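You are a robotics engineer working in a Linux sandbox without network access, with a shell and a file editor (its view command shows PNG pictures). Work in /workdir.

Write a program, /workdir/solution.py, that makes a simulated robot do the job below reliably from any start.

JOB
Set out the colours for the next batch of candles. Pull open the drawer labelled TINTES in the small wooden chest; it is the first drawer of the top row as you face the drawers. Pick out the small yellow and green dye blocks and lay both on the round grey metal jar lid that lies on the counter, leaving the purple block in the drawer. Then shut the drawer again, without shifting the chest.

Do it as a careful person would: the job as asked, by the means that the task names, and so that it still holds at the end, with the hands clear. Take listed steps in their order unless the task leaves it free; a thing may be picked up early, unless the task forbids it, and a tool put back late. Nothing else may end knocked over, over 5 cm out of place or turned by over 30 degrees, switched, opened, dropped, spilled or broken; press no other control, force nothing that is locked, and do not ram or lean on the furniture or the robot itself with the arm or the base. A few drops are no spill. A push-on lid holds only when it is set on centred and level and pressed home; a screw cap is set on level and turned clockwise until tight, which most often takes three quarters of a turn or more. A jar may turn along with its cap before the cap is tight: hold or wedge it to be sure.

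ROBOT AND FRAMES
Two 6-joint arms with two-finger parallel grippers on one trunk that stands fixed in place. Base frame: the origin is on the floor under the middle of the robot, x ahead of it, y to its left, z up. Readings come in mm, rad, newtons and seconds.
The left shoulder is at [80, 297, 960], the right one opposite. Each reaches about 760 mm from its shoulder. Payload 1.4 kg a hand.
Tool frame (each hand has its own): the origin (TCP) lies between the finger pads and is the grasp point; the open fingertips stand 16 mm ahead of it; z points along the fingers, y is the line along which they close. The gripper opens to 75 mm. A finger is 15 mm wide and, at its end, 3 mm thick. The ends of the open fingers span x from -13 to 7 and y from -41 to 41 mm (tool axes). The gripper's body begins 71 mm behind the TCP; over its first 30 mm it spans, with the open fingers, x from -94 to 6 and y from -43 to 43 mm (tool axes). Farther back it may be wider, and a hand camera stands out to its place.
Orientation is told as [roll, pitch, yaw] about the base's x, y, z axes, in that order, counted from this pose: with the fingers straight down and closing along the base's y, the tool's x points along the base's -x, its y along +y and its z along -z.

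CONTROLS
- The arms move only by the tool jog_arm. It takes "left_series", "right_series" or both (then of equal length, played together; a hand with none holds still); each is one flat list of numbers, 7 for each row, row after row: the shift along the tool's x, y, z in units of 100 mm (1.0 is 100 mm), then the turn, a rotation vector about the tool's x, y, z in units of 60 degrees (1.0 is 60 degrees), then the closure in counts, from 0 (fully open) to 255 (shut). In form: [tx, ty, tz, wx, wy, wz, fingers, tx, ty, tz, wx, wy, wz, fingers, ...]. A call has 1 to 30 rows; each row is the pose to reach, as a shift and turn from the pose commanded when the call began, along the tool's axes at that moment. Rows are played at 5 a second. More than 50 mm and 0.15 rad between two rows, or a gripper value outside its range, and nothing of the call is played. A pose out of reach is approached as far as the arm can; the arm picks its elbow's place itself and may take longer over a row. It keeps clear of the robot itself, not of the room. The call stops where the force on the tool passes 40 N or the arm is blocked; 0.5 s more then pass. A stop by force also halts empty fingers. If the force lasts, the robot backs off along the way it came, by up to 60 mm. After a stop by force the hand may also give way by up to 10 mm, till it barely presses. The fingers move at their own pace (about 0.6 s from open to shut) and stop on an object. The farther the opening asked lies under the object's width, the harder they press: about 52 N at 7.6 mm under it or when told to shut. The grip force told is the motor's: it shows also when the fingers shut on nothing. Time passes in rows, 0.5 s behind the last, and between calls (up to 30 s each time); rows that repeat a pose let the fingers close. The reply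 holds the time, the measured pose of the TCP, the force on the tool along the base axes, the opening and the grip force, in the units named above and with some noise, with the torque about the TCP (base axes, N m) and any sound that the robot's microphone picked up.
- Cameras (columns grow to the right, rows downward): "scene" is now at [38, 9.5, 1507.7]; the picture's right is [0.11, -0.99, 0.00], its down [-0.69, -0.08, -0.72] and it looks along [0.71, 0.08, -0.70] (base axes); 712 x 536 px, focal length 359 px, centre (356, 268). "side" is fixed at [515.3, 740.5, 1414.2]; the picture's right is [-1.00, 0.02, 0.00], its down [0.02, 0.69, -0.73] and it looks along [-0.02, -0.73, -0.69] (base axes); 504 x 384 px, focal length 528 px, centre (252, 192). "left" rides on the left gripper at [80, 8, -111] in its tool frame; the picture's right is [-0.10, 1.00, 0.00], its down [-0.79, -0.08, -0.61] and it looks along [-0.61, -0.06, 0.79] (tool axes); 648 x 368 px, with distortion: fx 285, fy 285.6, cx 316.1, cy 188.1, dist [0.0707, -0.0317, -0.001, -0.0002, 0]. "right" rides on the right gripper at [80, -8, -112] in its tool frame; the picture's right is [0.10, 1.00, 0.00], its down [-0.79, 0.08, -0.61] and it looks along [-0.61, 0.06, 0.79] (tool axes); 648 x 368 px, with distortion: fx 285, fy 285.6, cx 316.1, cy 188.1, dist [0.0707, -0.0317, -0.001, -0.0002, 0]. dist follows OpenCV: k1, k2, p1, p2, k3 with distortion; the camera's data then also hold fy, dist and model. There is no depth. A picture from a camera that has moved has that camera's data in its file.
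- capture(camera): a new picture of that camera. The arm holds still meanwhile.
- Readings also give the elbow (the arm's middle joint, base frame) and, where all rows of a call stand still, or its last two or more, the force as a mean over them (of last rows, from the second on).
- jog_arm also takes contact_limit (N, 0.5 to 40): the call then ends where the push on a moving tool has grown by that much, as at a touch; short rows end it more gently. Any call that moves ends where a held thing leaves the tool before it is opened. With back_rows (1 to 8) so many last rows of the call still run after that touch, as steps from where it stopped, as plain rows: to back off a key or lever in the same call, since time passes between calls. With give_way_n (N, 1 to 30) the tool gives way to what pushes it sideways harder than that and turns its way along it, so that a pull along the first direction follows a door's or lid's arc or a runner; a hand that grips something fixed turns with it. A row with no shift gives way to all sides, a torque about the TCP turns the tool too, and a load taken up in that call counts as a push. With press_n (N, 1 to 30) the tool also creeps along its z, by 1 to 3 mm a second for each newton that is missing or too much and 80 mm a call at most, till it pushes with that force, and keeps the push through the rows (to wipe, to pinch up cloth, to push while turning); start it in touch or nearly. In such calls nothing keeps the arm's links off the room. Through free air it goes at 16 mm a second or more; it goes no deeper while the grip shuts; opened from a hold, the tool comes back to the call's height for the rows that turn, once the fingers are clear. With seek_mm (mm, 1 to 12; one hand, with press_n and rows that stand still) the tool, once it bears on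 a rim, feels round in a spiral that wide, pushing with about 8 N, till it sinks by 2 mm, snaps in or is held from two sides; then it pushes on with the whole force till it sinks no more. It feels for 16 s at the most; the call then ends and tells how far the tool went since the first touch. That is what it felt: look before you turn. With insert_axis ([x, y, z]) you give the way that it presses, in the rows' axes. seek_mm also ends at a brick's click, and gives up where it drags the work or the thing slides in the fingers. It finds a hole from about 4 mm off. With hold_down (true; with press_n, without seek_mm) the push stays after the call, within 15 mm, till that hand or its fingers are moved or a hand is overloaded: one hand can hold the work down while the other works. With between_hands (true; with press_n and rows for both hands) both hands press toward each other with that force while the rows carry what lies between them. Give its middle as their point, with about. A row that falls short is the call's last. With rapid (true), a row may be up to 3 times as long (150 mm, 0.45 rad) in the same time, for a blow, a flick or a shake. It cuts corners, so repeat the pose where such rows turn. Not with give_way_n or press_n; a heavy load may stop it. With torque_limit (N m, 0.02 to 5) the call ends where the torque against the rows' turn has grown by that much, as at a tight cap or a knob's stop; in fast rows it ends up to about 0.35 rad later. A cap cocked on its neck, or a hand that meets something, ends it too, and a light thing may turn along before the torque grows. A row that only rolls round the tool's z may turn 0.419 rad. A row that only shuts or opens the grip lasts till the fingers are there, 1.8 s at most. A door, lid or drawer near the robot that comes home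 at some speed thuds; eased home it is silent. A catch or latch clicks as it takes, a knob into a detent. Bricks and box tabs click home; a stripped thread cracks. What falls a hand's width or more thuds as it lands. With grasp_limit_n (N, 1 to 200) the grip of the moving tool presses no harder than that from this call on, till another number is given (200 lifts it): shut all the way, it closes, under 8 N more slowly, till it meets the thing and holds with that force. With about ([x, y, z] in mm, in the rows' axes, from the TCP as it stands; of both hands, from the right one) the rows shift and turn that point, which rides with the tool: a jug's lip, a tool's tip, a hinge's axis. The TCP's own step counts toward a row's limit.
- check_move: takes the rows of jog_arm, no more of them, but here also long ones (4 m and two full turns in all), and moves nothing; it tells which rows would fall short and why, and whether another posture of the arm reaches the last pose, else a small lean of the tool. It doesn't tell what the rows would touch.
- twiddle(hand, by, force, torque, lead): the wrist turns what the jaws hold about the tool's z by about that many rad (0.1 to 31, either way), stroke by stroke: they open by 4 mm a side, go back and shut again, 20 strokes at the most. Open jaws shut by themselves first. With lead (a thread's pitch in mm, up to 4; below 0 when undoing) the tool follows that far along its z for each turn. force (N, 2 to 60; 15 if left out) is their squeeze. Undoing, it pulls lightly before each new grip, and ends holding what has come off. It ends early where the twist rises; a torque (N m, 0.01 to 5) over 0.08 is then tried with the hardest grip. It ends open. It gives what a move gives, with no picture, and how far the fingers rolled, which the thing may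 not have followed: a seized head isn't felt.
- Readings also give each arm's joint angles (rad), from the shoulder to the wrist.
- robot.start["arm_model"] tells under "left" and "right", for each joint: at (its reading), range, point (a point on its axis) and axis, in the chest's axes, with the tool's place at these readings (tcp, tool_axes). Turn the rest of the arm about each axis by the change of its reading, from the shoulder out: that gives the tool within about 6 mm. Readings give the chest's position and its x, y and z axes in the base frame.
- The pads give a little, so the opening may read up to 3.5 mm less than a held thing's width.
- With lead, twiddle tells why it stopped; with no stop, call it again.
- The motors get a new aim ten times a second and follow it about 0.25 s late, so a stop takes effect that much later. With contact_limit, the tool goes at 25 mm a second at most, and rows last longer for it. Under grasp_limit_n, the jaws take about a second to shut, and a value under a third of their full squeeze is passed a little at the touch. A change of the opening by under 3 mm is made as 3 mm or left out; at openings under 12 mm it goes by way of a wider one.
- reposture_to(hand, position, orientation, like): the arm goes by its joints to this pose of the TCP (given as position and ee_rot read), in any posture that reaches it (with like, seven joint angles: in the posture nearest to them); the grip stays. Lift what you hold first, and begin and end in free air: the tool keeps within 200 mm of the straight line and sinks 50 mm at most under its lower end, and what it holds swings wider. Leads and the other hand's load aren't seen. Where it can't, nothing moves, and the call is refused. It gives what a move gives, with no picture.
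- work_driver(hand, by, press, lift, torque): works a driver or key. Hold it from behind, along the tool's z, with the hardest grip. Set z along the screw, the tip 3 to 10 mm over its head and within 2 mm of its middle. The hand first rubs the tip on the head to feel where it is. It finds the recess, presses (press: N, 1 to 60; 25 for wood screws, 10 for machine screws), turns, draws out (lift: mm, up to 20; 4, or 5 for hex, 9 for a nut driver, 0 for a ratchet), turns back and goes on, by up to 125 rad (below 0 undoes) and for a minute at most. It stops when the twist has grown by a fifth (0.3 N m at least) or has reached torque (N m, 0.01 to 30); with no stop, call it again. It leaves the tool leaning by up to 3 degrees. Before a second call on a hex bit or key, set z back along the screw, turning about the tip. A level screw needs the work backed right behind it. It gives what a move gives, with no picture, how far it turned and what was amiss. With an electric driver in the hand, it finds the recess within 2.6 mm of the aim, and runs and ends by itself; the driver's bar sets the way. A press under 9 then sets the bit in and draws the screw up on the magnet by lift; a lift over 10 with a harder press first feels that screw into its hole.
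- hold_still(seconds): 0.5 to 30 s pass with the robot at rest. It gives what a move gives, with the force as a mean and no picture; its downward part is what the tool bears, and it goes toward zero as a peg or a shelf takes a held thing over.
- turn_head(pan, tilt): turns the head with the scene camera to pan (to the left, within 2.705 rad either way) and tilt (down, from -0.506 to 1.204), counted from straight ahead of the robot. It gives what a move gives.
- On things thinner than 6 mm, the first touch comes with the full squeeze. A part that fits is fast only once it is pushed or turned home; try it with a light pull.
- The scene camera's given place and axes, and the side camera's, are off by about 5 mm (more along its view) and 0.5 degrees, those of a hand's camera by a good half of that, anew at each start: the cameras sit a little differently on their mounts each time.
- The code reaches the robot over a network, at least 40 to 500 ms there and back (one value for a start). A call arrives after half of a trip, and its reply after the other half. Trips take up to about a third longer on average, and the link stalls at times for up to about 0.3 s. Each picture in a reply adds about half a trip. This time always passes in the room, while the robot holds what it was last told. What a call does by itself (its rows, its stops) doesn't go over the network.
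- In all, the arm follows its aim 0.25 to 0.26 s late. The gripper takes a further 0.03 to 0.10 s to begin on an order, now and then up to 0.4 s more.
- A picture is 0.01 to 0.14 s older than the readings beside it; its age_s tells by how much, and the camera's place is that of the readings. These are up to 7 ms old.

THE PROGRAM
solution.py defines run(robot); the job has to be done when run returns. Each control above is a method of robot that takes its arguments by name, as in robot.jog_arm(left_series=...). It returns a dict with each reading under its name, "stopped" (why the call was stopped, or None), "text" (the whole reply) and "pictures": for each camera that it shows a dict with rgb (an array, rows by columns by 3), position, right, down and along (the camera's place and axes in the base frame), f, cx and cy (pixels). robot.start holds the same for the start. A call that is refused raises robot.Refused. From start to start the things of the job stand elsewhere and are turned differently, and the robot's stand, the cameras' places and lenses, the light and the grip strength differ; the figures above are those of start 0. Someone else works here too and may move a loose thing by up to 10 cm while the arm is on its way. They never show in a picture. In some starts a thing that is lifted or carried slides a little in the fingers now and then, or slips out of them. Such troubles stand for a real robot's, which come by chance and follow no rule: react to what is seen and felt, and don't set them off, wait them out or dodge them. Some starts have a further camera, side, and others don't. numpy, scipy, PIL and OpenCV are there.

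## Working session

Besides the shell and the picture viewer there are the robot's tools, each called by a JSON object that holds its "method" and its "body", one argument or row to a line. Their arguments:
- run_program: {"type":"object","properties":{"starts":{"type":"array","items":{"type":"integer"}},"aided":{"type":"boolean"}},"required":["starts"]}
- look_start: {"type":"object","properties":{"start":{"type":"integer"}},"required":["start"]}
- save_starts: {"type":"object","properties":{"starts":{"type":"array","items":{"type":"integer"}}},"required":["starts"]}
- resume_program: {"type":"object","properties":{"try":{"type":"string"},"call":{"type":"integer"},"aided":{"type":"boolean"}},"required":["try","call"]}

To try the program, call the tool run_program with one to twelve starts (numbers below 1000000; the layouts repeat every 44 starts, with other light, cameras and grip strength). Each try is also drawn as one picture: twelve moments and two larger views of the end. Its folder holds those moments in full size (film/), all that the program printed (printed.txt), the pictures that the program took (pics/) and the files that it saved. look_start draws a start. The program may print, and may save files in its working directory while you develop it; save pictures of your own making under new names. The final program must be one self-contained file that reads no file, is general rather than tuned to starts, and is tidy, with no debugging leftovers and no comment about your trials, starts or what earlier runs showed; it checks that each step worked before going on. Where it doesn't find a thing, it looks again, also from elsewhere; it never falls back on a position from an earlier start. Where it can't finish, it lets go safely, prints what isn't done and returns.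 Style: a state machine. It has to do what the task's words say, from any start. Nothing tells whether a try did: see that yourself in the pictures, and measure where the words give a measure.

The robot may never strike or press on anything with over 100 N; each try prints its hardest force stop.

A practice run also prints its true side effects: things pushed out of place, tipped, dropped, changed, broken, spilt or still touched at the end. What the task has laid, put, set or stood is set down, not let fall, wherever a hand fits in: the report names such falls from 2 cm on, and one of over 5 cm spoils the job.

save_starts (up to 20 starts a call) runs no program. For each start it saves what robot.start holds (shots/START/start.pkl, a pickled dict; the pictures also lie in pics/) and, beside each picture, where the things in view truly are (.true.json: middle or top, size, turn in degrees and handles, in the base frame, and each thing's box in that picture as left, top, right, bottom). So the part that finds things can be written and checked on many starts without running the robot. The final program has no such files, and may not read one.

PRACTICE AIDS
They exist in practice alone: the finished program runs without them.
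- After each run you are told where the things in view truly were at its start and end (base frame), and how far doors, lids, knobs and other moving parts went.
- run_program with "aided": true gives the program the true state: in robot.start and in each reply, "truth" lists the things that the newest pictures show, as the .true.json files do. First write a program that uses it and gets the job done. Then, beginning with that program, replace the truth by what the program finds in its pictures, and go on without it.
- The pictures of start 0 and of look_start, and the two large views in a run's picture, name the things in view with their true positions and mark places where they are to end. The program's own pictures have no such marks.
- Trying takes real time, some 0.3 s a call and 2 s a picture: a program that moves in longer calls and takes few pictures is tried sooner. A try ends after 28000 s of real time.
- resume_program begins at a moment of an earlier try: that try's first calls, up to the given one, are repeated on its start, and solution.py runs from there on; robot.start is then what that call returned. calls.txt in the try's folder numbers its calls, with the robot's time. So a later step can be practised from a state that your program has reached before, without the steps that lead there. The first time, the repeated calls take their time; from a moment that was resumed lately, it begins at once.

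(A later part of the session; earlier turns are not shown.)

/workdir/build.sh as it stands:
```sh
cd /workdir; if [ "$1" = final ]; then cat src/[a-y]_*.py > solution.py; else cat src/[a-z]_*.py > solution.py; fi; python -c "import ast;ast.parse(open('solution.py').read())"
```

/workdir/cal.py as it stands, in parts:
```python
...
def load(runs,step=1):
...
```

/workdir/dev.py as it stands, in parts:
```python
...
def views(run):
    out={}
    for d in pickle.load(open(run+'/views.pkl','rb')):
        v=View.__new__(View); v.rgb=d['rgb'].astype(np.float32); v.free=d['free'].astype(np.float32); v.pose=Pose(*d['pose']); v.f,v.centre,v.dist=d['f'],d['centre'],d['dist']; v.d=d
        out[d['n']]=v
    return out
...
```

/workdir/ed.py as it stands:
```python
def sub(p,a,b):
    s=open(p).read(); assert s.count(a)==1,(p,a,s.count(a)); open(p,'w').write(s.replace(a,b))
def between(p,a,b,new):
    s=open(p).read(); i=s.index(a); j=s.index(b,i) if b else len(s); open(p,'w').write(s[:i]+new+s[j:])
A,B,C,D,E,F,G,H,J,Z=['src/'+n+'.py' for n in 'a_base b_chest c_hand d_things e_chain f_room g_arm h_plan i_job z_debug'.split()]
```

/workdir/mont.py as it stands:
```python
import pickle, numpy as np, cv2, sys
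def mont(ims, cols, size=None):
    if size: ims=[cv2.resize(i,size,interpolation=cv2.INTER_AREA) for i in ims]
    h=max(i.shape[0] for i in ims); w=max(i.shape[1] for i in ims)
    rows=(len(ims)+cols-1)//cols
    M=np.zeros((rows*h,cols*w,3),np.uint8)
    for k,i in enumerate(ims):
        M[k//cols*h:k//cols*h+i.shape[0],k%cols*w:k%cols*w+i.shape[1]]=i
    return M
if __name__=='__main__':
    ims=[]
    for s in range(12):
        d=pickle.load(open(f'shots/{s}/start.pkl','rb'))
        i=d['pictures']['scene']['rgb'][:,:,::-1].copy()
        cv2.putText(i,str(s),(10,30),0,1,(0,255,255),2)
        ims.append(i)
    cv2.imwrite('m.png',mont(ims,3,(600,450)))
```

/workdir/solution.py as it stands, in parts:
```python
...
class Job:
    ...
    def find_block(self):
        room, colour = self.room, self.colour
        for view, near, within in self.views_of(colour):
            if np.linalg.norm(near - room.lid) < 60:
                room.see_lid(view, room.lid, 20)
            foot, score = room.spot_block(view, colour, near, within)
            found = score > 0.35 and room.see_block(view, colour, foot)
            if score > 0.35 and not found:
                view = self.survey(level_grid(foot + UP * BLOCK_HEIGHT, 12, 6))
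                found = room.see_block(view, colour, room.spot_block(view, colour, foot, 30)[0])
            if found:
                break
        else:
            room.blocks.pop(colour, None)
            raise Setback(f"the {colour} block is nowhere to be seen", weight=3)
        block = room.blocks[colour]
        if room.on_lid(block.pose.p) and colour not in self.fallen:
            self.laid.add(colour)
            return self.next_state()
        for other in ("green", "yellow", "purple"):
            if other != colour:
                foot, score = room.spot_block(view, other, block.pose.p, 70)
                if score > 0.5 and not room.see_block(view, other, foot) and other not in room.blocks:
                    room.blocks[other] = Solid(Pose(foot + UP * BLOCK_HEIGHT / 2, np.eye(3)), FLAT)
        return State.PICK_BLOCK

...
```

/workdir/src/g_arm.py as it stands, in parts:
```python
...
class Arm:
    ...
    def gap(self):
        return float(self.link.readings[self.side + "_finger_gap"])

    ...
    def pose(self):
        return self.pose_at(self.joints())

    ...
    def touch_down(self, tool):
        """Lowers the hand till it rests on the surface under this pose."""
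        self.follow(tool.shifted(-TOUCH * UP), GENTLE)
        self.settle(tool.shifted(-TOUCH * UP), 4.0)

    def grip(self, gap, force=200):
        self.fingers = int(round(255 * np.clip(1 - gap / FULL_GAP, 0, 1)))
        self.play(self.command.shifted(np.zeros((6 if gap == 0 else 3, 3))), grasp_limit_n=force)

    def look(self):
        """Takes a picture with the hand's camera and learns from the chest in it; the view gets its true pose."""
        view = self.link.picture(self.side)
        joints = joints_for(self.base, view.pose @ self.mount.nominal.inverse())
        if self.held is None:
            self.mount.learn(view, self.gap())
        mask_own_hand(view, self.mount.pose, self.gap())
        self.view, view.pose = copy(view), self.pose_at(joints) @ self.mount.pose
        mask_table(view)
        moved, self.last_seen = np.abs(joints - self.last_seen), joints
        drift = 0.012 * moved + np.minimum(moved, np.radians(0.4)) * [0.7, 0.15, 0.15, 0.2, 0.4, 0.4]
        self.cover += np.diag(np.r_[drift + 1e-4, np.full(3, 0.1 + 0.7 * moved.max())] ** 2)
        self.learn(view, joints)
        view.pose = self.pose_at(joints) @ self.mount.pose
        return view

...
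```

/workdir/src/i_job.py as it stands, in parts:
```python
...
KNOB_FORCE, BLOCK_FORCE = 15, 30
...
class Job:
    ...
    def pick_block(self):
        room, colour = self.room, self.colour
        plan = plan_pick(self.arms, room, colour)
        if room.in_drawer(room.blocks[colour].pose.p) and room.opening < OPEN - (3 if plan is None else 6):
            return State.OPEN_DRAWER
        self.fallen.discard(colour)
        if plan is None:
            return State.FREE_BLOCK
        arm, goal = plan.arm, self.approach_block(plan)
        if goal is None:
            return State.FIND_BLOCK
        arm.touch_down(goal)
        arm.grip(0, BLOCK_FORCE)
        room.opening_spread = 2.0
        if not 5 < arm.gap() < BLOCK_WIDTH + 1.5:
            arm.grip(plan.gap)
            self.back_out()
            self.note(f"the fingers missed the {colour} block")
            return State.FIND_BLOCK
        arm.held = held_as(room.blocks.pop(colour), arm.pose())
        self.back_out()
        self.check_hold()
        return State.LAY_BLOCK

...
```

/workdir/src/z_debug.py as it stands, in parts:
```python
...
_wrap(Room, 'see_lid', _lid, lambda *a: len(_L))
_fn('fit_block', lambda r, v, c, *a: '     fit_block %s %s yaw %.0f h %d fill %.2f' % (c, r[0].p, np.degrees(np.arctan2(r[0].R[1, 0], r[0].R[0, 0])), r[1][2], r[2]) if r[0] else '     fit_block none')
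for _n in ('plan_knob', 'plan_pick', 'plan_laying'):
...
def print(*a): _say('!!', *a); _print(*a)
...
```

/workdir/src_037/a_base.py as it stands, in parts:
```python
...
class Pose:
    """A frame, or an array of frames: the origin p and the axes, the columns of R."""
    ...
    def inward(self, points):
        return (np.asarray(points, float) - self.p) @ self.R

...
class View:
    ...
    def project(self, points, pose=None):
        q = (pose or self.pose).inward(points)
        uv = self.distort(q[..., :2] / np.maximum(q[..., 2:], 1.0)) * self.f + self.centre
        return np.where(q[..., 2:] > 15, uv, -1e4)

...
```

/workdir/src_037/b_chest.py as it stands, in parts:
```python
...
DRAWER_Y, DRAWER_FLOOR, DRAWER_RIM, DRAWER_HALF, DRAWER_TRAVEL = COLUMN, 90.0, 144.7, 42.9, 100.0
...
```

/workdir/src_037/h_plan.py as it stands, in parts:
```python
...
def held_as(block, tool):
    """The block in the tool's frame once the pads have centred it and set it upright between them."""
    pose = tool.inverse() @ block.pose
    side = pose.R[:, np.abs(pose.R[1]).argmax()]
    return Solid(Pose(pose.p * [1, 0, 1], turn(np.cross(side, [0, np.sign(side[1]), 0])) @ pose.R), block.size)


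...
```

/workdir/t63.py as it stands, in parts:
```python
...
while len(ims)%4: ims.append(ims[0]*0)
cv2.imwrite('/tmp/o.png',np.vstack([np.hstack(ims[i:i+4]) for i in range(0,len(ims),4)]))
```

```bash
cd /workdir && grep -v "^      \(call\|rows\)" runs/040_start2021/events.txt | grep -v "follow\|settle\|fit_block none\| lid True" | awk '/== pick_block yellow/{f=1} f' | grep -v "^   look" | cut -c1-210 | head -90
```

```text
== pick_block yellow call 70 t 140.8
  plan_pick right c7.6 [515.1  -4.3 827.9] (90 -40 4) g24 n15
    grip (np.float64(24.45662796958659),) -> 24.5
    grip (0, 30) -> 14.4
== lay_block yellow call 85 t 171.4
  plan_laying None
  plan_laying right c0.7 [471.8 149.9 738.2] (70 -40 0) g23 n11
!! Setback: the right arm stopped: stopped in row 8 (right hand): the held thing left the tool; the commanded pose is now the measured one
== recover yellow call 86 t 175.7
    grip (23.0,) -> 23.0
    rest left old command off [ 1.9 -0.8 -1.5] moved [ 0.1 -0.2  0. ] t: 185.3 left_position: [309.9, 383.0, 1001.2] left_ee_rot: [0.018, -0.056, 0.023] left_force: [-0.2, 0.0, -0.3] left_ft_torque: [0.01, 0.0,
    rest right old command off [ 2.8  0.6 -1. ] moved [ 0.4  0.4 -0.1] t: 186.3 left_position: [309.9, 383.0, 1001.2] left_ee_rot: [0.018, -0.056, 0.023] left_force: [-0.4, 0.1, 0.7] left_ft_torque: [-0.01, -0.
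== find_things yellow call 91 t 186.3
   scene True 422 0.90 [552.8 -20.8 828. ] op 95.5
== find_block yellow call 93 t 187.5
     spot yellow [493.5  10.8 810. ] 0.68
     fit_block yellow [493.    9.8 817. ] yaw 42 h 14 fill 0.87
     spot green [476.1 -64.4 810. ] 0.00
     spot purple [535.9 -44.4 810. ] 1.00
     fit_block purple [537.4 -44.9 814. ] yaw 39 h 8 fill 0.80
== pick_block yellow call 96 t 201.2
  plan_pick None
== free_block yellow call 96 t 201.2
  plan_drag right c-1.6 [495.9   6.  840.5] (4 -11 26) stroke (array([ 18., -18.,   1.]), '(8 -25 9)')
    grip (0.5,) -> 0.0
== find_things yellow call 117 t 254.8
   scene True 424 0.91 [552.8 -20.8 828. ] op 96.1
== find_block yellow call 121 t 263.8
     spot yellow [500.6   6.3 810. ] 0.94
     fit_block yellow [501.6   6.3 814. ] yaw 60 h 8 fill 0.79
     spot green [570.5  15.  882. ] 0.00
     spot purple [537.1 -44.4 810. ] 1.00
     fit_block purple [538.6 -44.9 814. ] yaw 39 h 8 fill 0.79
== pick_block yellow call 124 t 276.6
  plan_pick None
== free_block yellow call 124 t 276.6
  plan_drag right c-2.5 [502.    7.1 835.2] (6 -17 20) stroke (array([  6.9, -16.6,   0. ]), '(6 -17 20)')
    grip (0.5,) -> 0.0
== find_things yellow call 143 t 320.2
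   scene True 423 0.90 [552.8 -20.8 828. ] op 95.2
== find_block yellow call 147 t 329.2
     spot yellow [505.6   4.9 810. ] 0.92
     fit_block yellow [506.1   3.9 814. ] yaw 54 h 8 fill 0.77
     spot green [570.3  31.  882. ] 0.00
     spot purple [537.5 -45.9 810. ] 1.00
     fit_block purple [539.  -44.9 814. ] yaw 39 h 8 fill 0.79
== pick_block yellow call 150 t 341.9
  plan_pick None
== free_block yellow call 150 t 341.9
  plan_drag right c-3.2 [506.2   5.8 835.3] (4 -17 16) stroke (array([  4.6, -11.1,   0. ]), '(4 -17 16)')
    grip (0.5,) -> 0.0
== find_things yellow call 167 t 377.4
   scene True 426 0.91 [552.8 -20.8 828. ] op 94.4
== find_block yellow call 171 t 386.2
     spot yellow [508.6   3.4 810. ] 0.95
     fit_block yellow [508.6   4.4 814. ] yaw 57 h 8 fill 0.76
     spot green [479.1 -64.3 810. ] 0.00
     spot purple [537.4 -39.9 810. ] 0.22
== pick_block yellow call 174 t 398.2
  plan_pick right c21.0 [513.5   0.6 829.9] (82 -40 12) g26 n15
    grip (np.float64(26.353897575859186),) -> 25.9
    grip (0, 30) -> 0.0
    grip (np.float64(26.353897575859186),) -> 25.9
!! Setback: the fingers missed the yellow block
== find_block yellow call 194 t 433.4
     spot yellow [516.5  -8.5 810. ] 0.95
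     fit_block yellow [515.5  -8.5 814. ] yaw 9 h 8 fill 0.71
     spot green [479.4 -64.3 810. ] 0.00
     spot purple [535.7  17.1 810. ] 0.19
== pick_block yellow call 196 t 438.1
  plan_pick left c5.4 [509.7  -9.8 828.8] (4 -25 4) g26 n16
    grip (np.float64(25.537544213197663),) -> 25.9
    grip (0, 30) -> 13.0
== lay_block yellow call 217 t 480.6
  plan_laying left c2.2 [707.2 171.1 752.4] (-20 -45 10) g23 n11
    grip (np.float64(23.002954183168548),) -> 23.0
== find_block green call 227 t 500.5
     spot green [691.5 189.4 731.1] 0.85
     fit_block green [695.5 188.4 735.1] yaw 81 h 8 fill 0.87
== find_block yellow call 228 t 500.5
     spot yellow [715.5 175.9 731.3] 0.89
     fit_block yellow [722.  173.9 735.3] yaw 66 h 8 fill 0.87
== shut_drawer yellow call 229 t 500.5
  plan_knob left c0.2 [451.  -21.7 833.7] (0 -45 0) g40 n11
    grip (40.0,) -> 40.0
    grip (0, 15) -> 17.3
    grip (40.0,) -> 40.3
== check_job yellow call 251 t 538.1
   scene True 434 0.86 [552.8 -20.8 828. ] op 0.7
     spot green [689.9 185.2 731.9] 0.73
```

```bash
cd /workdir && python3 - <<'E'
import glob,re,collections
rows=[]
for f in sorted(glob.glob('runs/0[2-4]*/events.txt')):
    if int(f[5:8])<22 or int(f[5:8]) in (34,35,37): continue
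    L=[l for l in open(f) if not l.startswith('      ')]
    for i,l in enumerate(L):
        m=re.match(r'\s+grip \(0, 30\) -> ([\d.]+)',l)
        if m:
            pl=[x for x in L[:i] if 'plan_pick' in x][-1].strip()
            nxt=''
            for x in L[i+1:]:
                if x.startswith('== find_block') : break
                if x.startswith('!!'): nxt=x.strip()[:90]; break
            rows.append((float(m.group(1)),f[5:-11],pl,nxt))
print(len(rows),sorted(collections.Counter(round(r[0]*2)/2 for r in rows).items()))
for r in rows:
    if r[0]>13.7 or r[0]<12.3 or r[3]: print(r)
E
grep -v "^      \(call\|rows\)" runs/040_start2021/events.txt | awk '/== shut_drawer/{f=1} f' | grep "settle\|follow" | head -8
```

```text
154 [(0.0, 2), (13.0, 118), (13.5, 24), (14.0, 3), (14.5, 5), (15.0, 2)]
(14.6, '024_start40', 'plan_pick right c3.4 [461.6 -50.9 828.1] (92 -40 4) g30 n14', '')
(0.0, '024_start7', 'plan_pick left c11.4 [530.6  98.7 828.7] (10 -45 12) g20 n18', '!! Setback: the fingers missed the yellow block')
(15.1, '025_start0', 'plan_pick left c5.5 [497.3 123.  827.6] (-87 -0 -4) g28 n16', '')
(14.8, '026_start1004', 'plan_pick left c2.8 [486.7 147.1 828.5] (-93 -10 -4) g28 n16', '')
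(14.4, '026_start1005', 'plan_pick left c1.5 [299.2 -47.2 828.1] (-93 -5 -4) g28 n16', '!! Setback: the left arm stopped: stopped in row 23 (left hand): the held thing left the t')
(14.4, '026_start1008', 'plan_pick right c3.9 [455.9 -49.6 828.5] (95 -35 4) g30 n16', '!! Setback: the right arm stopped: stopped in row 3 (right hand): the held thing left the ')
(13.9, '027_start27', 'plan_pick right c5.5 [541.3 -67.1 828.8] (101 -15 -4) g31 n11', '')
(14.5, '029_start1014', 'plan_pick right c3.0 [426.1 -53.8 828.5] (92 -35 4) g30 n16', '')
(14.2, '029_start1023', 'plan_pick right c5.5 [ 546.7 -127.2  828.8] (101 -15 -4) g31 n13', '')
(13.3, '030_start1036', 'plan_pick left c4.7 [493.2  63.3 828.6] (-92 -10 -4) g30 n16', '!! Setback: the left arm stopped: stopped in row 7 (left hand): the held thing left the to')
(13.9, '036_start1048', 'plan_pick left c2.5 [477.4 154.5 828.6] (-92 -10 -4) g30 n16', '')
(14.4, '040_start2021', 'plan_pick right c7.6 [515.1  -4.3 827.9] (90 -40 4) g24 n15', '!! Setback: the right arm stopped: stopped in row 8 (right hand): the held thing left the ')
(0.0, '040_start2021', 'plan_pick right c21.0 [513.5   0.6 829.9] (82 -40 12) g26 n15', '!! Setback: the fingers missed the yellow block')
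    follow miss [-0.2 -0.2  0.7] calls 1
    settle miss [ 0.2 -0.4  0.8] calls 3
    follow miss [-0.4  0.3  0.3] calls 1
    follow miss [-2.   0.9  0.1] calls 1
    follow miss [-1.8  0.9  0.2] calls 1
    follow miss [-2.5  0.6  0. ] calls 1
    follow miss [ 0.5 -1.4 -2. ] calls 1
```

```bash
cd /workdir && cat > t70.py <<'E'
from dev import *
import re,sys
ims=[]
for run in sys.argv[1:]:
    L=[l for l in open('runs/%s/events.txt'%run) if not l.startswith('      ')]
    V=views('runs/'+run)
    G=[(float(re.match(r'\s+grip \(0, 30\) -> ([\d.]+)',l).group(1)),i) for i,l in enumerate(L) if re.match(r'\s+grip \(0, 30\) ->',l)]
    g,i=max(G)
    n=int([x for x in L[i:] if x.startswith('   look')][0].split()[1]); v=V[n]; e=v.d['extra']
    col=[x for x in L[:i] if x.startswith('== pick')][-1].split()[2]
    u=v.project(np.array([[0,0,10.]]),Pose(*e['mount']))[0].round().astype(int)
    im=(255*(v.rgb[:,:,::-1]/255)**0.6).astype(np.uint8)[u[1]-35:u[1]+35,u[0]-35:u[0]+35]
    im=cv2.resize(im,None,fx=4,fy=4,interpolation=cv2.INTER_CUBIC); cv2.putText(im,'%s %.1f %.1f'%(run,g,e['gap']),(3,12),0,0.45,(0,255,255),1); ims.append(im)
    nb=int([x for x in L[:i] if x.startswith('   look')][-1].split()[1]); d=V[nb].d; b=d['blocks'][col]
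    ch=Pose(*d['chest']); dr=ch@Pose([-d['opening'],DRAWER_Y,DRAWER_FLOOR],np.eye(3))
    print(run,g,col,dr.inward(b[0]).round(),'yaw %.0f'%np.degrees(np.arctan2(b[1][1,0],b[1][0,0])),[x for x in L[:i] if 'plan_pick' in x][-1].strip(), L[i-1].strip())
while len(ims)%4: ims.append(ims[0]*0)
cv2.imwrite('/tmp/o.png',np.vstack([np.hstack(ims[i:i+4]) for i in range(0,len(ims),4)]))
E
python3 t70.py 024_start40 025_start0 026_start1004 027_start27 029_start1014 029_start1023 036_start1048 036_start1038
```

```text
024_start40 14.6 yellow [45. 24.  4.] yaw 87 plan_pick right c3.4 [461.6 -50.9 828.1] (92 -40 4) g30 n14 follow miss [-0.2 -0.   2.8] calls 1
025_start0 15.1 yellow [39. 24.  4.] yaw 3 plan_pick left c5.5 [497.3 123.  827.6] (-87 -0 -4) g28 n16 follow miss [-0.2  0.1  1.9] calls 1
026_start1004 14.8 yellow [39. 25.  4.] yaw 87 plan_pick left c2.8 [486.7 147.1 828.5] (-93 -10 -4) g28 n16 follow miss [0.1 0.5 1.9] calls 1
027_start27 13.9 green [51. -0.  4.] yaw 15 plan_pick right c5.5 [541.3 -67.1 828.8] (101 -15 -4) g31 n11 follow miss [ 1.1 -0.8  1.3] calls 1
029_start1014 14.5 yellow [40. 24.  4.] yaw 3 plan_pick right c3.0 [426.1 -53.8 828.5] (92 -35 4) g30 n16 follow miss [-0.4  0.4  1.9] calls 1
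029_start1023 14.2 green [51. -0.  4.] yaw 21 plan_pick right c5.5 [ 546.7 -127.2  828.8] (101 -15 -4) g31 n13 follow miss [ 0.2 -0.3  1.2] calls 1
036_start1048 13.9 yellow [39. 24.  4.] yaw 3 plan_pick left c2.5 [477.4 154.5 828.6] (-92 -10 -4) g30 n16 follow miss [-1.3  0.8  1.3] calls 1
036_start1038 12.9 yellow [38. 24.  4.] yaw 3 plan_pick left c4.9 [490.9  80.5 827.4] (-92 -10 0) g25 n16 follow miss [-0.6 -0.5  1.4] calls 1
```

View /tmp/o.png

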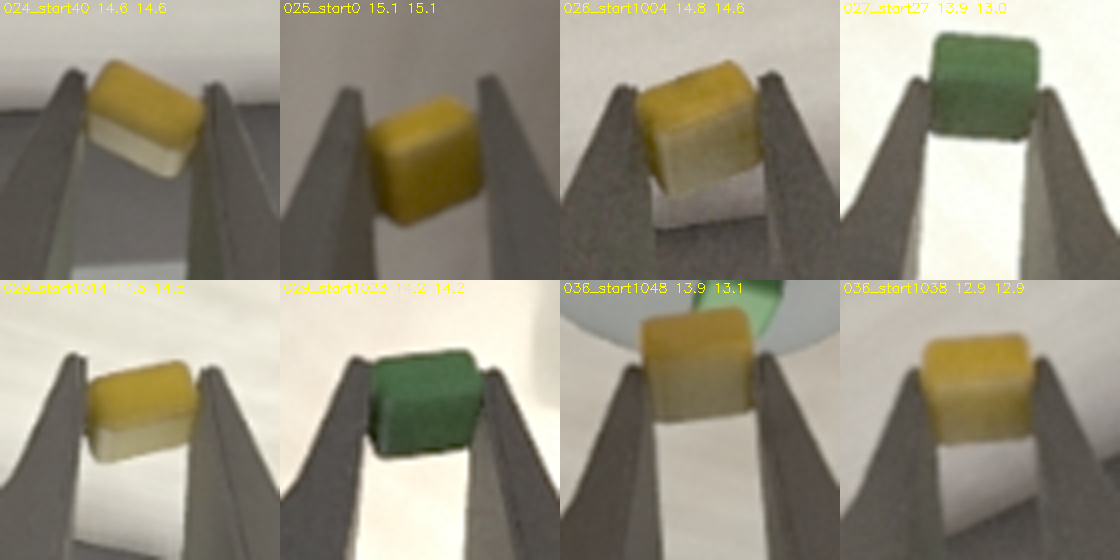

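```bash
cd /workdir && python3 - <<'E'
from ed import *
sub(J,'''        arm.touch_down(goal)
        arm.grip(0, BLOCK_FORCE)
        room.opening_spread = 2.0
''','''        arm.touch_down(goal)
        held = held_as(room.blocks[colour], arm.pose())
        arm.take_squarely(np.abs(held.pose.R[1]) @ held.size, plan.gap, BLOCK_FORCE)
        room.opening_spread = 2.0
''')
sub(G,'''    def look(self):''','''    def take_squarely(self, width, widest, force):
        """Grips a thing, and lets it settle for a new grip while the opening tells that it sits askew."""
        self.grip(0, force)
        for _ in range(3):
            if self.gap() > width - 0.3:
                self.grip(min(self.gap() + 6, widest))
                self.grip(0, force)

    def look(self):''')
E
sh build.sh; sed -n '/def pick_block/,/def free_block/p' src/i_job.py
```

```text
    def pick_block(self):
        room, colour = self.room, self.colour
        plan = plan_pick(self.arms, room, colour)
        if room.in_drawer(room.blocks[colour].pose.p) and room.opening < OPEN - (3 if plan is None else 6):
            return State.OPEN_DRAWER
        self.fallen.discard(colour)
        if plan is None:
            return State.FREE_BLOCK
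        arm, goal = plan.arm, self.approach_block(plan)
        if goal is None:
            return State.FIND_BLOCK
        arm.touch_down(goal)
        held = held_as(room.blocks[colour], arm.pose())
        arm.take_squarely(np.abs(held.pose.R[1]) @ held.size, plan.gap, BLOCK_FORCE)
        room.opening_spread = 2.0
        if not 5 < arm.gap() < BLOCK_WIDTH + 1.5:
            arm.grip(plan.gap)
            self.back_out()
            self.note(f"the fingers missed the {colour} block")
            return State.FIND_BLOCK
        arm.held = held_as(room.blocks.pop(colour), arm.pose())
        self.back_out()
        self.check_hold()
        return State.LAY_BLOCK

    def free_block(self):
```

{"method": "run_program", "body": {
  "starts": [2021,1004,1005,1008,1014]
}}

```text
start 2021: the program ran to its end; ended at 319 s after 165 calls; force stops 0; side effects: none; picture: runs/041_start2021/film.png
truly, at the start (base frame, mm): dye drawer middle [629.0, -23.0, 830.0], slid to 0.0 (shut 0.0, open 100.0); metal jar lid middle [711.0, 178.0, 726.0], turned -23.0 degrees; wick drawer middle [629.0, -130.0, 830.0], slid to 0.0 (shut 0.0, open 100.0); tag drawer middle [629.0, -237.0, 830.0], slid to 0.0 (shut 0.0, open 100.0); cork drawer middle [629.0, -130.0, 753.0], slid to 0.0 (shut 0.0, open 100.0); small drawer chest middle [650.0, -130.0, 801.0], turned -90.0 degrees; clip drawer middle [629.0, -23.0, 753.0], slid to 0.0 (shut 0.0, open 100.0); sundries drawer middle [629.0, -237.0, 753.0], slid to 0.0 (shut 0.0, open 100.0); flat brush middle [654.0, 380.0, 757.0], turned -170.0 degrees
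truly, at the end (base frame, mm): dye drawer middle [628.0, -23.0, 830.0], slid to 1.2 (shut 0.0, open 100.0); wax dye block middle [722.0, 187.0, 736.0], turned 9.0 degrees; metal jar lid middle [711.0, 179.0, 726.0], turned -23.0 degrees; wax dye block middle [696.0, 180.0, 736.0], turned -14.0 degrees; flat brush middle [654.0, 380.0, 757.0], turned -170.0 degrees; tag drawer middle [629.0, -237.0, 830.0], slid to 0.0 (shut 0.0, open 100.0)
truly, parts that move: dye drawer slides from 0 (shut) to 100 (open) mm: 0 at the start, 0 to 97.3 on the way, 1.2 at the end; wick drawer slides from 0 (shut) to 100 (open) mm: 0 at the start, 0 to 0 on the way, 0 at the end; tag drawer slides from 0 (shut) to 100 (open) mm: 0 at the start, 0 to 0 on the way, 0 at the end; cork drawer slides from 0 (shut) to 100 (open) mm: 0 at the start, 0 to 0 on the way, 0 at the end; clip drawer slides from 0 (shut) to 100 (open) mm: 0 at the start, 0 to 0 on the way, 0 at the end; sundries drawer slides from 0 (shut) to 100 (open) mm: 0 at the start, 0 to 0 on the way, 0 at the end; black hot plate dial turns from 0 (shut) to 180 (open) degrees: 0 at the start, 0 to 0 on the way, 0 at the end
Done: the yellow and the green block lie on the lid, and the drawer is shut.
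FT OD FB PB LB FB FB PB LB FB PB LB FB FB SD CJ | calls 165 pics 46 cpu 39

start 1004: the program ran to its end; ended at 238 s after 111 calls; force stops 0; side effects: none; picture: runs/041_start1004/film.png
truly, at the start (base frame, mm): dye drawer middle [599.0, 129.0, 830.0], slid to 0.0 (shut 0.0, open 100.0); metal jar lid middle [646.0, 251.0, 726.0], turned -21.0 degrees; wick drawer middle [599.0, 22.0, 830.0], slid to 0.0 (shut 0.0, open 100.0); tag drawer middle [599.0, -85.0, 830.0], slid to 0.0 (shut 0.0, open 100.0); cork drawer middle [599.0, 22.0, 753.0], slid to 0.0 (shut 0.0, open 100.0); small drawer chest middle [620.0, 22.0, 801.0], turned -90.0 degrees; sundries drawer middle [599.0, -85.0, 753.0], slid to 0.0 (shut 0.0, open 100.0); clip drawer middle [599.0, 129.0, 753.0], slid to 0.0 (shut 0.0, open 100.0); flat brush middle [654.0, 380.0, 757.0], turned -170.0 degrees
truly, at the end (base frame, mm): dye drawer middle [599.0, 129.0, 830.0], slid to 0.8 (shut 0.0, open 100.0); wax dye block middle [663.0, 251.0, 736.0], turned -10.0 degrees; metal jar lid middle [646.0, 251.0, 726.0], turned -21.0 degrees; wax dye block middle [636.0, 257.0, 736.0], turned -1.0 degrees; flat brush middle [654.0, 380.0, 757.0], turned -170.0 degrees
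truly, parts that move: dye drawer slides from 0 (shut) to 100 (open) mm: 0 at the start, 0 to 97.1 on the way, 0.8 at the end; wick drawer slides from 0 (shut) to 100 (open) mm: 0 at the start, 0 to 0 on the way, 0 at the end; tag drawer slides from 0 (shut) to 100 (open) mm: 0 at the start, 0 to 0 on the way, 0 at the end; cork drawer slides from 0 (shut) to 100 (open) mm: 0 at the start, 0 to 0 on the way, 0 at the end; sundries drawer slides from 0 (shut) to 100 (open) mm: 0 at the start, 0 to 0 on the way, 0 at the end; clip drawer slides from 0 (shut) to 100 (open) mm: 0 at the start, 0 to 0 on the way, 0 at the end; black hot plate dial turns from 0 (shut) to 180 (open) degrees: 0 at the start, 0 to 0 on the way, 0 at the end
Done: the yellow and the green block lie on the lid, and the drawer is shut.
FT OD FB PB LB FB FB PB LB FB FB SD CJ | calls 111 pics 36 cpu 35

start 1005: the program ran to its end; ended at 222 s after 111 calls; force stops 0; side effects: none; picture: runs/041_start1005/film.png
truly, at the start (base frame, mm): dye drawer middle [410.0, -73.0, 830.0], slid to 0.0 (shut 0.0, open 100.0); metal jar lid middle [537.0, 87.0, 726.0], turned -145.0 degrees; wick drawer middle [410.0, -180.0, 830.0], slid to 0.0 (shut 0.0, open 100.0); small drawer chest middle [431.0, -180.0, 801.0], turned -90.0 degrees; tag drawer middle [410.0, -287.0, 830.0], slid to 0.0 (shut 0.0, open 100.0); cork drawer middle [410.0, -180.0, 753.0], slid to 0.0 (shut 0.0, open 100.0); clip drawer middle [410.0, -73.0, 753.0], slid to 0.0 (shut 0.0, open 100.0); sundries drawer middle [410.0, -287.0, 753.0], slid to 0.0 (shut 0.0, open 100.0)
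truly, at the end (base frame, mm): dye drawer middle [410.0, -73.0, 830.0], slid to 0.3 (shut 0.0, open 100.0); wax dye block middle [528.0, 83.0, 736.0], turned 41.0 degrees; metal jar lid middle [537.0, 87.0, 726.0], turned -145.0 degrees; wax dye block middle [548.0, 99.0, 736.0], turned -30.0 degrees; tag drawer middle [410.0, -287.0, 830.0], slid to 0.0 (shut 0.0, open 100.0); sundries drawer middle [410.0, -287.0, 753.0], slid to 0.0 (shut 0.0, open 100.0); wick drawer middle [410.0, -180.0, 830.0], slid to 0.0 (shut 0.0, open 100.0); black hot plate dial middle [541.0, 525.0, 786.0], turned to 0.0 degrees (shut 0.0, open 180.0); small drawer chest middle [431.0, -180.0, 801.0], turned -90.0 degrees; cork drawer middle [410.0, -180.0, 753.0], slid to 0.0 (shut 0.0, open 100.0); flat brush middle [604.0, 329.0, 757.0], turned -170.0 degrees; cork stopper middle [441.0, -192.0, 742.0], turned -90.0 degrees; rounded board middle [430.0, 665.0, 736.0], turned -93.0 degrees; melting pot middle [670.0, 525.0, 896.0], turned -105.0 degrees
truly, parts that move: dye drawer slides from 0 (shut) to 100 (open) mm: 0 at the start, 0 to 98 on the way, 0.3 at the end; wick drawer slides from 0 (shut) to 100 (open) mm: 0 at the start, 0 to 0 on the way, 0 at the end; tag drawer slides from 0 (shut) to 100 (open) mm: 0 at the start, 0 to 0 on the way, 0 at the end; cork drawer slides from 0 (shut) to 100 (open) mm: 0 at the start, 0 to 0 on the way, 0 at the end; clip drawer slides from 0 (shut) to 100 (open) mm: 0 at the start, 0 to 0 on the way, 0 at the end; sundries drawer slides from 0 (shut) to 100 (open) mm: 0 at the start, 0 to 0 on the way, 0 at the end; black hot plate dial turns from 0 (shut) to 180 (open) degrees: 0 at the start, 0 to 0 on the way, 0 at the end
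Done: the yellow and the green block lie on the lid, and the drawer is shut.
FT OD FB PB LB FB FB PB LB FB FB SD CJ | calls 111 pics 36 cpu 37

start 1008: the program ran to its end; ended at 232 s after 118 calls; force stops 0; side effects: none; picture: runs/041_start1008/film.png
truly, at the start (base frame, mm): dye drawer middle [569.0, -73.0, 830.0], slid to 0.0 (shut 0.0, open 100.0); metal jar lid middle [623.0, 91.0, 726.0], turned -148.0 degrees; wick drawer middle [569.0, -180.0, 830.0], slid to 0.0 (shut 0.0, open 100.0); tag drawer middle [569.0, -287.0, 830.0], slid to 0.0 (shut 0.0, open 100.0); clip drawer middle [569.0, -73.0, 753.0], slid to 0.0 (shut 0.0, open 100.0); small drawer chest middle [590.0, -180.0, 801.0], turned -90.0 degrees; cork drawer middle [569.0, -180.0, 753.0], slid to 0.0 (shut 0.0, open 100.0); sundries drawer middle [569.0, -287.0, 753.0], slid to 0.0 (shut 0.0, open 100.0); flat brush middle [654.0, 329.0, 757.0], turned -170.0 degrees
truly, at the end (base frame, mm): dye drawer middle [568.0, -73.0, 830.0], slid to 0.9 (shut 0.0, open 100.0); wax dye block middle [637.0, 78.0, 736.0], turned 178.0 degrees; metal jar lid middle [623.0, 91.0, 726.0], turned -148.0 degrees; wax dye block middle [618.0, 104.0, 736.0], turned -40.0 degrees; tag drawer middle [569.0, -288.0, 830.0], slid to 0.0 (shut 0.0, open 100.0); black hot plate dial middle [591.0, 525.0, 786.0], turned to 0.0 degrees (shut 0.0, open 180.0); sundries drawer middle [569.0, -288.0, 753.0], slid to 0.0 (shut 0.0, open 100.0); wick drawer middle [569.0, -180.0, 830.0], slid to 0.0 (shut 0.0, open 100.0); flat brush middle [654.0, 329.0, 757.0], turned -170.0 degrees; rounded board middle [480.0, 665.0, 736.0], turned -93.0 degrees; small drawer chest middle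 [590.0, -180.0, 801.0], turned -90.0 degrees
truly, parts that move: dye drawer slides from 0 (shut) to 100 (open) mm: 0 at the start, 0 to 98.2 on the way, 0.9 at the end; wick drawer slides from 0 (shut) to 100 (open) mm: 0 at the start, 0 to 0 on the way, 0 at the end; tag drawer slides from 0 (shut) to 100 (open) mm: 0 at the start, 0 to 0 on the way, 0 at the end; clip drawer slides from 0 (shut) to 100 (open) mm: 0 at the start, 0 to 0 on the way, 0 at the end; cork drawer slides from 0 (shut) to 100 (open) mm: 0 at the start, 0 to 0 on the way, 0 at the end; sundries drawer slides from 0 (shut) to 100 (open) mm: 0 at the start, 0 to 0 on the way, 0 at the end; black hot plate dial turns from 0 (shut) to 180 (open) degrees: 0 at the start, 0 to 0 on the way, 0 at the end
Done: the yellow and the green block lie on the lid, and the drawer is shut.
FT OD FB PB LB FB FB PB LB FB FB SD CJ | calls 118 pics 38 cpu 36

start 1014: the program ran to its end; ended at 258 s after 121 calls; force stops 0; side effects: none; picture: runs/041_start1014/film.png
truly, at the start (base frame, mm): dye drawer middle [542.0, -73.0, 830.0], slid to 0.0 (shut 0.0, open 100.0); metal jar lid middle [545.0, 72.0, 726.0], turned 44.0 degrees; wick drawer middle [542.0, -180.0, 830.0], slid to 0.0 (shut 0.0, open 100.0); small drawer chest middle [563.0, -180.0, 801.0], turned -90.0 degrees; tag drawer middle [542.0, -287.0, 830.0], slid to 0.0 (shut 0.0, open 100.0); clip drawer middle [542.0, -73.0, 753.0], slid to 0.0 (shut 0.0, open 100.0); cork drawer middle [542.0, -180.0, 753.0], slid to 0.0 (shut 0.0, open 100.0); sundries drawer middle [542.0, -287.0, 753.0], slid to 0.0 (shut 0.0, open 100.0); flat brush middle [654.0, 329.0, 757.0], turned -170.0 degrees
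truly, at the end (base frame, mm): dye drawer middle [542.0, -73.0, 830.0], slid to 0.2 (shut 0.0, open 100.0); wax dye block middle [532.0, 65.0, 736.0], turned -160.0 degrees; metal jar lid middle [546.0, 72.0, 726.0], turned 44.0 degrees; wax dye block middle [559.0, 81.0, 736.0], turned -40.0 degrees; tag drawer middle [542.0, -287.0, 830.0], slid to 0.0 (shut 0.0, open 100.0); sundries drawer middle [542.0, -287.0, 753.0], slid to 0.0 (shut 0.0, open 100.0); black hot plate dial middle [591.0, 525.0, 786.0], turned to 0.0 degrees (shut 0.0, open 180.0); wick drawer middle [542.0, -180.0, 830.0], slid to 0.0 (shut 0.0, open 100.0); flat brush middle [654.0, 329.0, 757.0], turned -170.0 degrees; small drawer chest middle [563.0, -180.0, 801.0], turned -90.0 degrees; rounded board middle [480.0, 665.0, 736.0], turned -93.0 degrees; cork drawer middle [542.0, -180.0, 753.0], slid to 0.0 (shut 0.0, open 100.0)
truly, parts that move: dye drawer slides from 0 (shut) to 100 (open) mm: 0 at the start, 0 to 100 on the way, 0.2 at the end; wick drawer slides from 0 (shut) to 100 (open) mm: 0 at the start, 0 to 0 on the way, 0 at the end; tag drawer slides from 0 (shut) to 100 (open) mm: 0 at the start, 0 to 0 on the way, 0 at the end; clip drawer slides from 0 (shut) to 100 (open) mm: 0 at the start, 0 to 0 on the way, 0 at the end; cork drawer slides from 0 (shut) to 100 (open) mm: 0 at the start, 0 to 0 on the way, 0 at the end; sundries drawer slides from 0 (shut) to 100 (open) mm: 0 at the start, 0 to 0 on the way, 0 at the end; black hot plate dial turns from 0 (shut) to 180 (open) degrees: 0 at the start, 0 to 0 on the way, 0 at the end
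Done: the yellow and the green block lie on the lid, and the drawer is shut.
FT OD FB PB LB FB FB PB LB FB FB SD CJ | calls 121 pics 37 cpu 37
```

```bash
cd /workdir && for r in runs/041*; do echo $r $(grep "grip (0, 30)" $r/events.txt | sed 's/.*->//'); done; python3 t70.py 041_start2021 041_start1004 041_start1005 041_start1008 >/dev/null
```

```text
runs/041_start1004 12.8 13.2
runs/041_start1005 13.1 13.3
runs/041_start1008 13.0 14.4 13.2
runs/041_start1014 13.0 13.0
runs/041_start2021 13.0 13.0 13.0
```

View /tmp/o.png

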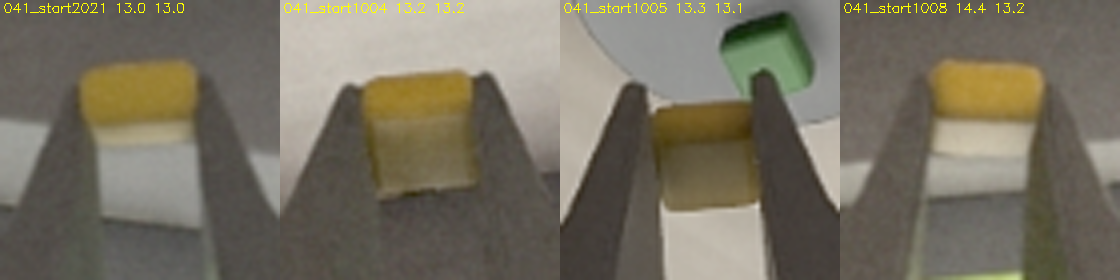

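```bash
cd /workdir && python3 - <<'E'
from ed import *
sub(J,'''        held = held_as(room.blocks[colour], arm.pose())
        arm.take_squarely(np.abs(held.pose.R[1]) @ held.size, plan.gap, BLOCK_FORCE)
''','''        block = room.blocks[colour]
        arm.take_squarely(block.size[np.abs(goal.R[:, 1] @ block.pose.R).argmax()], plan.gap, BLOCK_FORCE)
''')
E
ls src | tr '\n' ' '; sh build.sh final; rm -rf src_042; cp -r src src_042; wc -l solution.py; awk 'length>120{print FNR}' solution.py; grep -c "pickle\|_say" solution.py; md5sum solution.py
cat > t71.py <<'E'
# end pictures of a batch made with the final build: the lid and the drawer in the last scene picture
import glob,json,sys,cv2,numpy as np
ims=[]
for r in sorted(glob.glob('runs/%s*'%sys.argv[1])):
    f=sorted(glob.glob(r+'/pics/*_scene.png'),key=lambda f:int(f.split('/')[-1].split('_')[0]))[-1]
    im=cv2.imread(f); c=json.load(open(f[:-4]+'.json')); c=c.get('camera',c)
    lid=[t for t in json.load(open('shots/%d/pics/000_scene.true.json'%(int(r.split('start')[1])%44))) if 'lid' in t['name']][0]
    p=np.array([v for k,v in lid.items() if 'middle' in k][0])-c['position']
    u=(np.array([p@c['right'],p@c['down']])/(p@c['along'])*c['f']+[c['cx'],c['cy']]).round().astype(int)
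    im=(255*(im/255)**0.8).astype(np.uint8)[u[1]-32:u[1]+20,u[0]-24:u[0]+106]
    im=cv2.resize(im,(420,168),interpolation=cv2.INTER_CUBIC); cv2.putText(im,r[5:],(3,12),0,0.45,(0,255,255),1); ims.append(im)
while len(ims)%3: ims.append(ims[0]*0)
cv2.imwrite('/tmp/o.png',np.vstack([np.hstack(ims[i:i+3]) for i in range(0,len(ims),3)]))
E
python3 t71.py 038 && echo ok
```

```text
a_base.py b_chest.py c_hand.py d_things.py e_chain.py f_room.py g_arm.py h_plan.py i_job.py z_debug.py 1725 solution.py
0
c160f139282318a72bc48fdf2166f7f6  solution.py
Traceback (most recent call last):
  File "/workdir/t71.py", line 7, in <module>
    lid=[t for t in json.load(open('shots/%d/pics/000_scene.true.json'%(int(r.split('start')[1])%44))) if 'lid' in t['name']][0]
                                                                                                                   ~^^^^^^^^
TypeError: string indices must be integers, not 'str'
```

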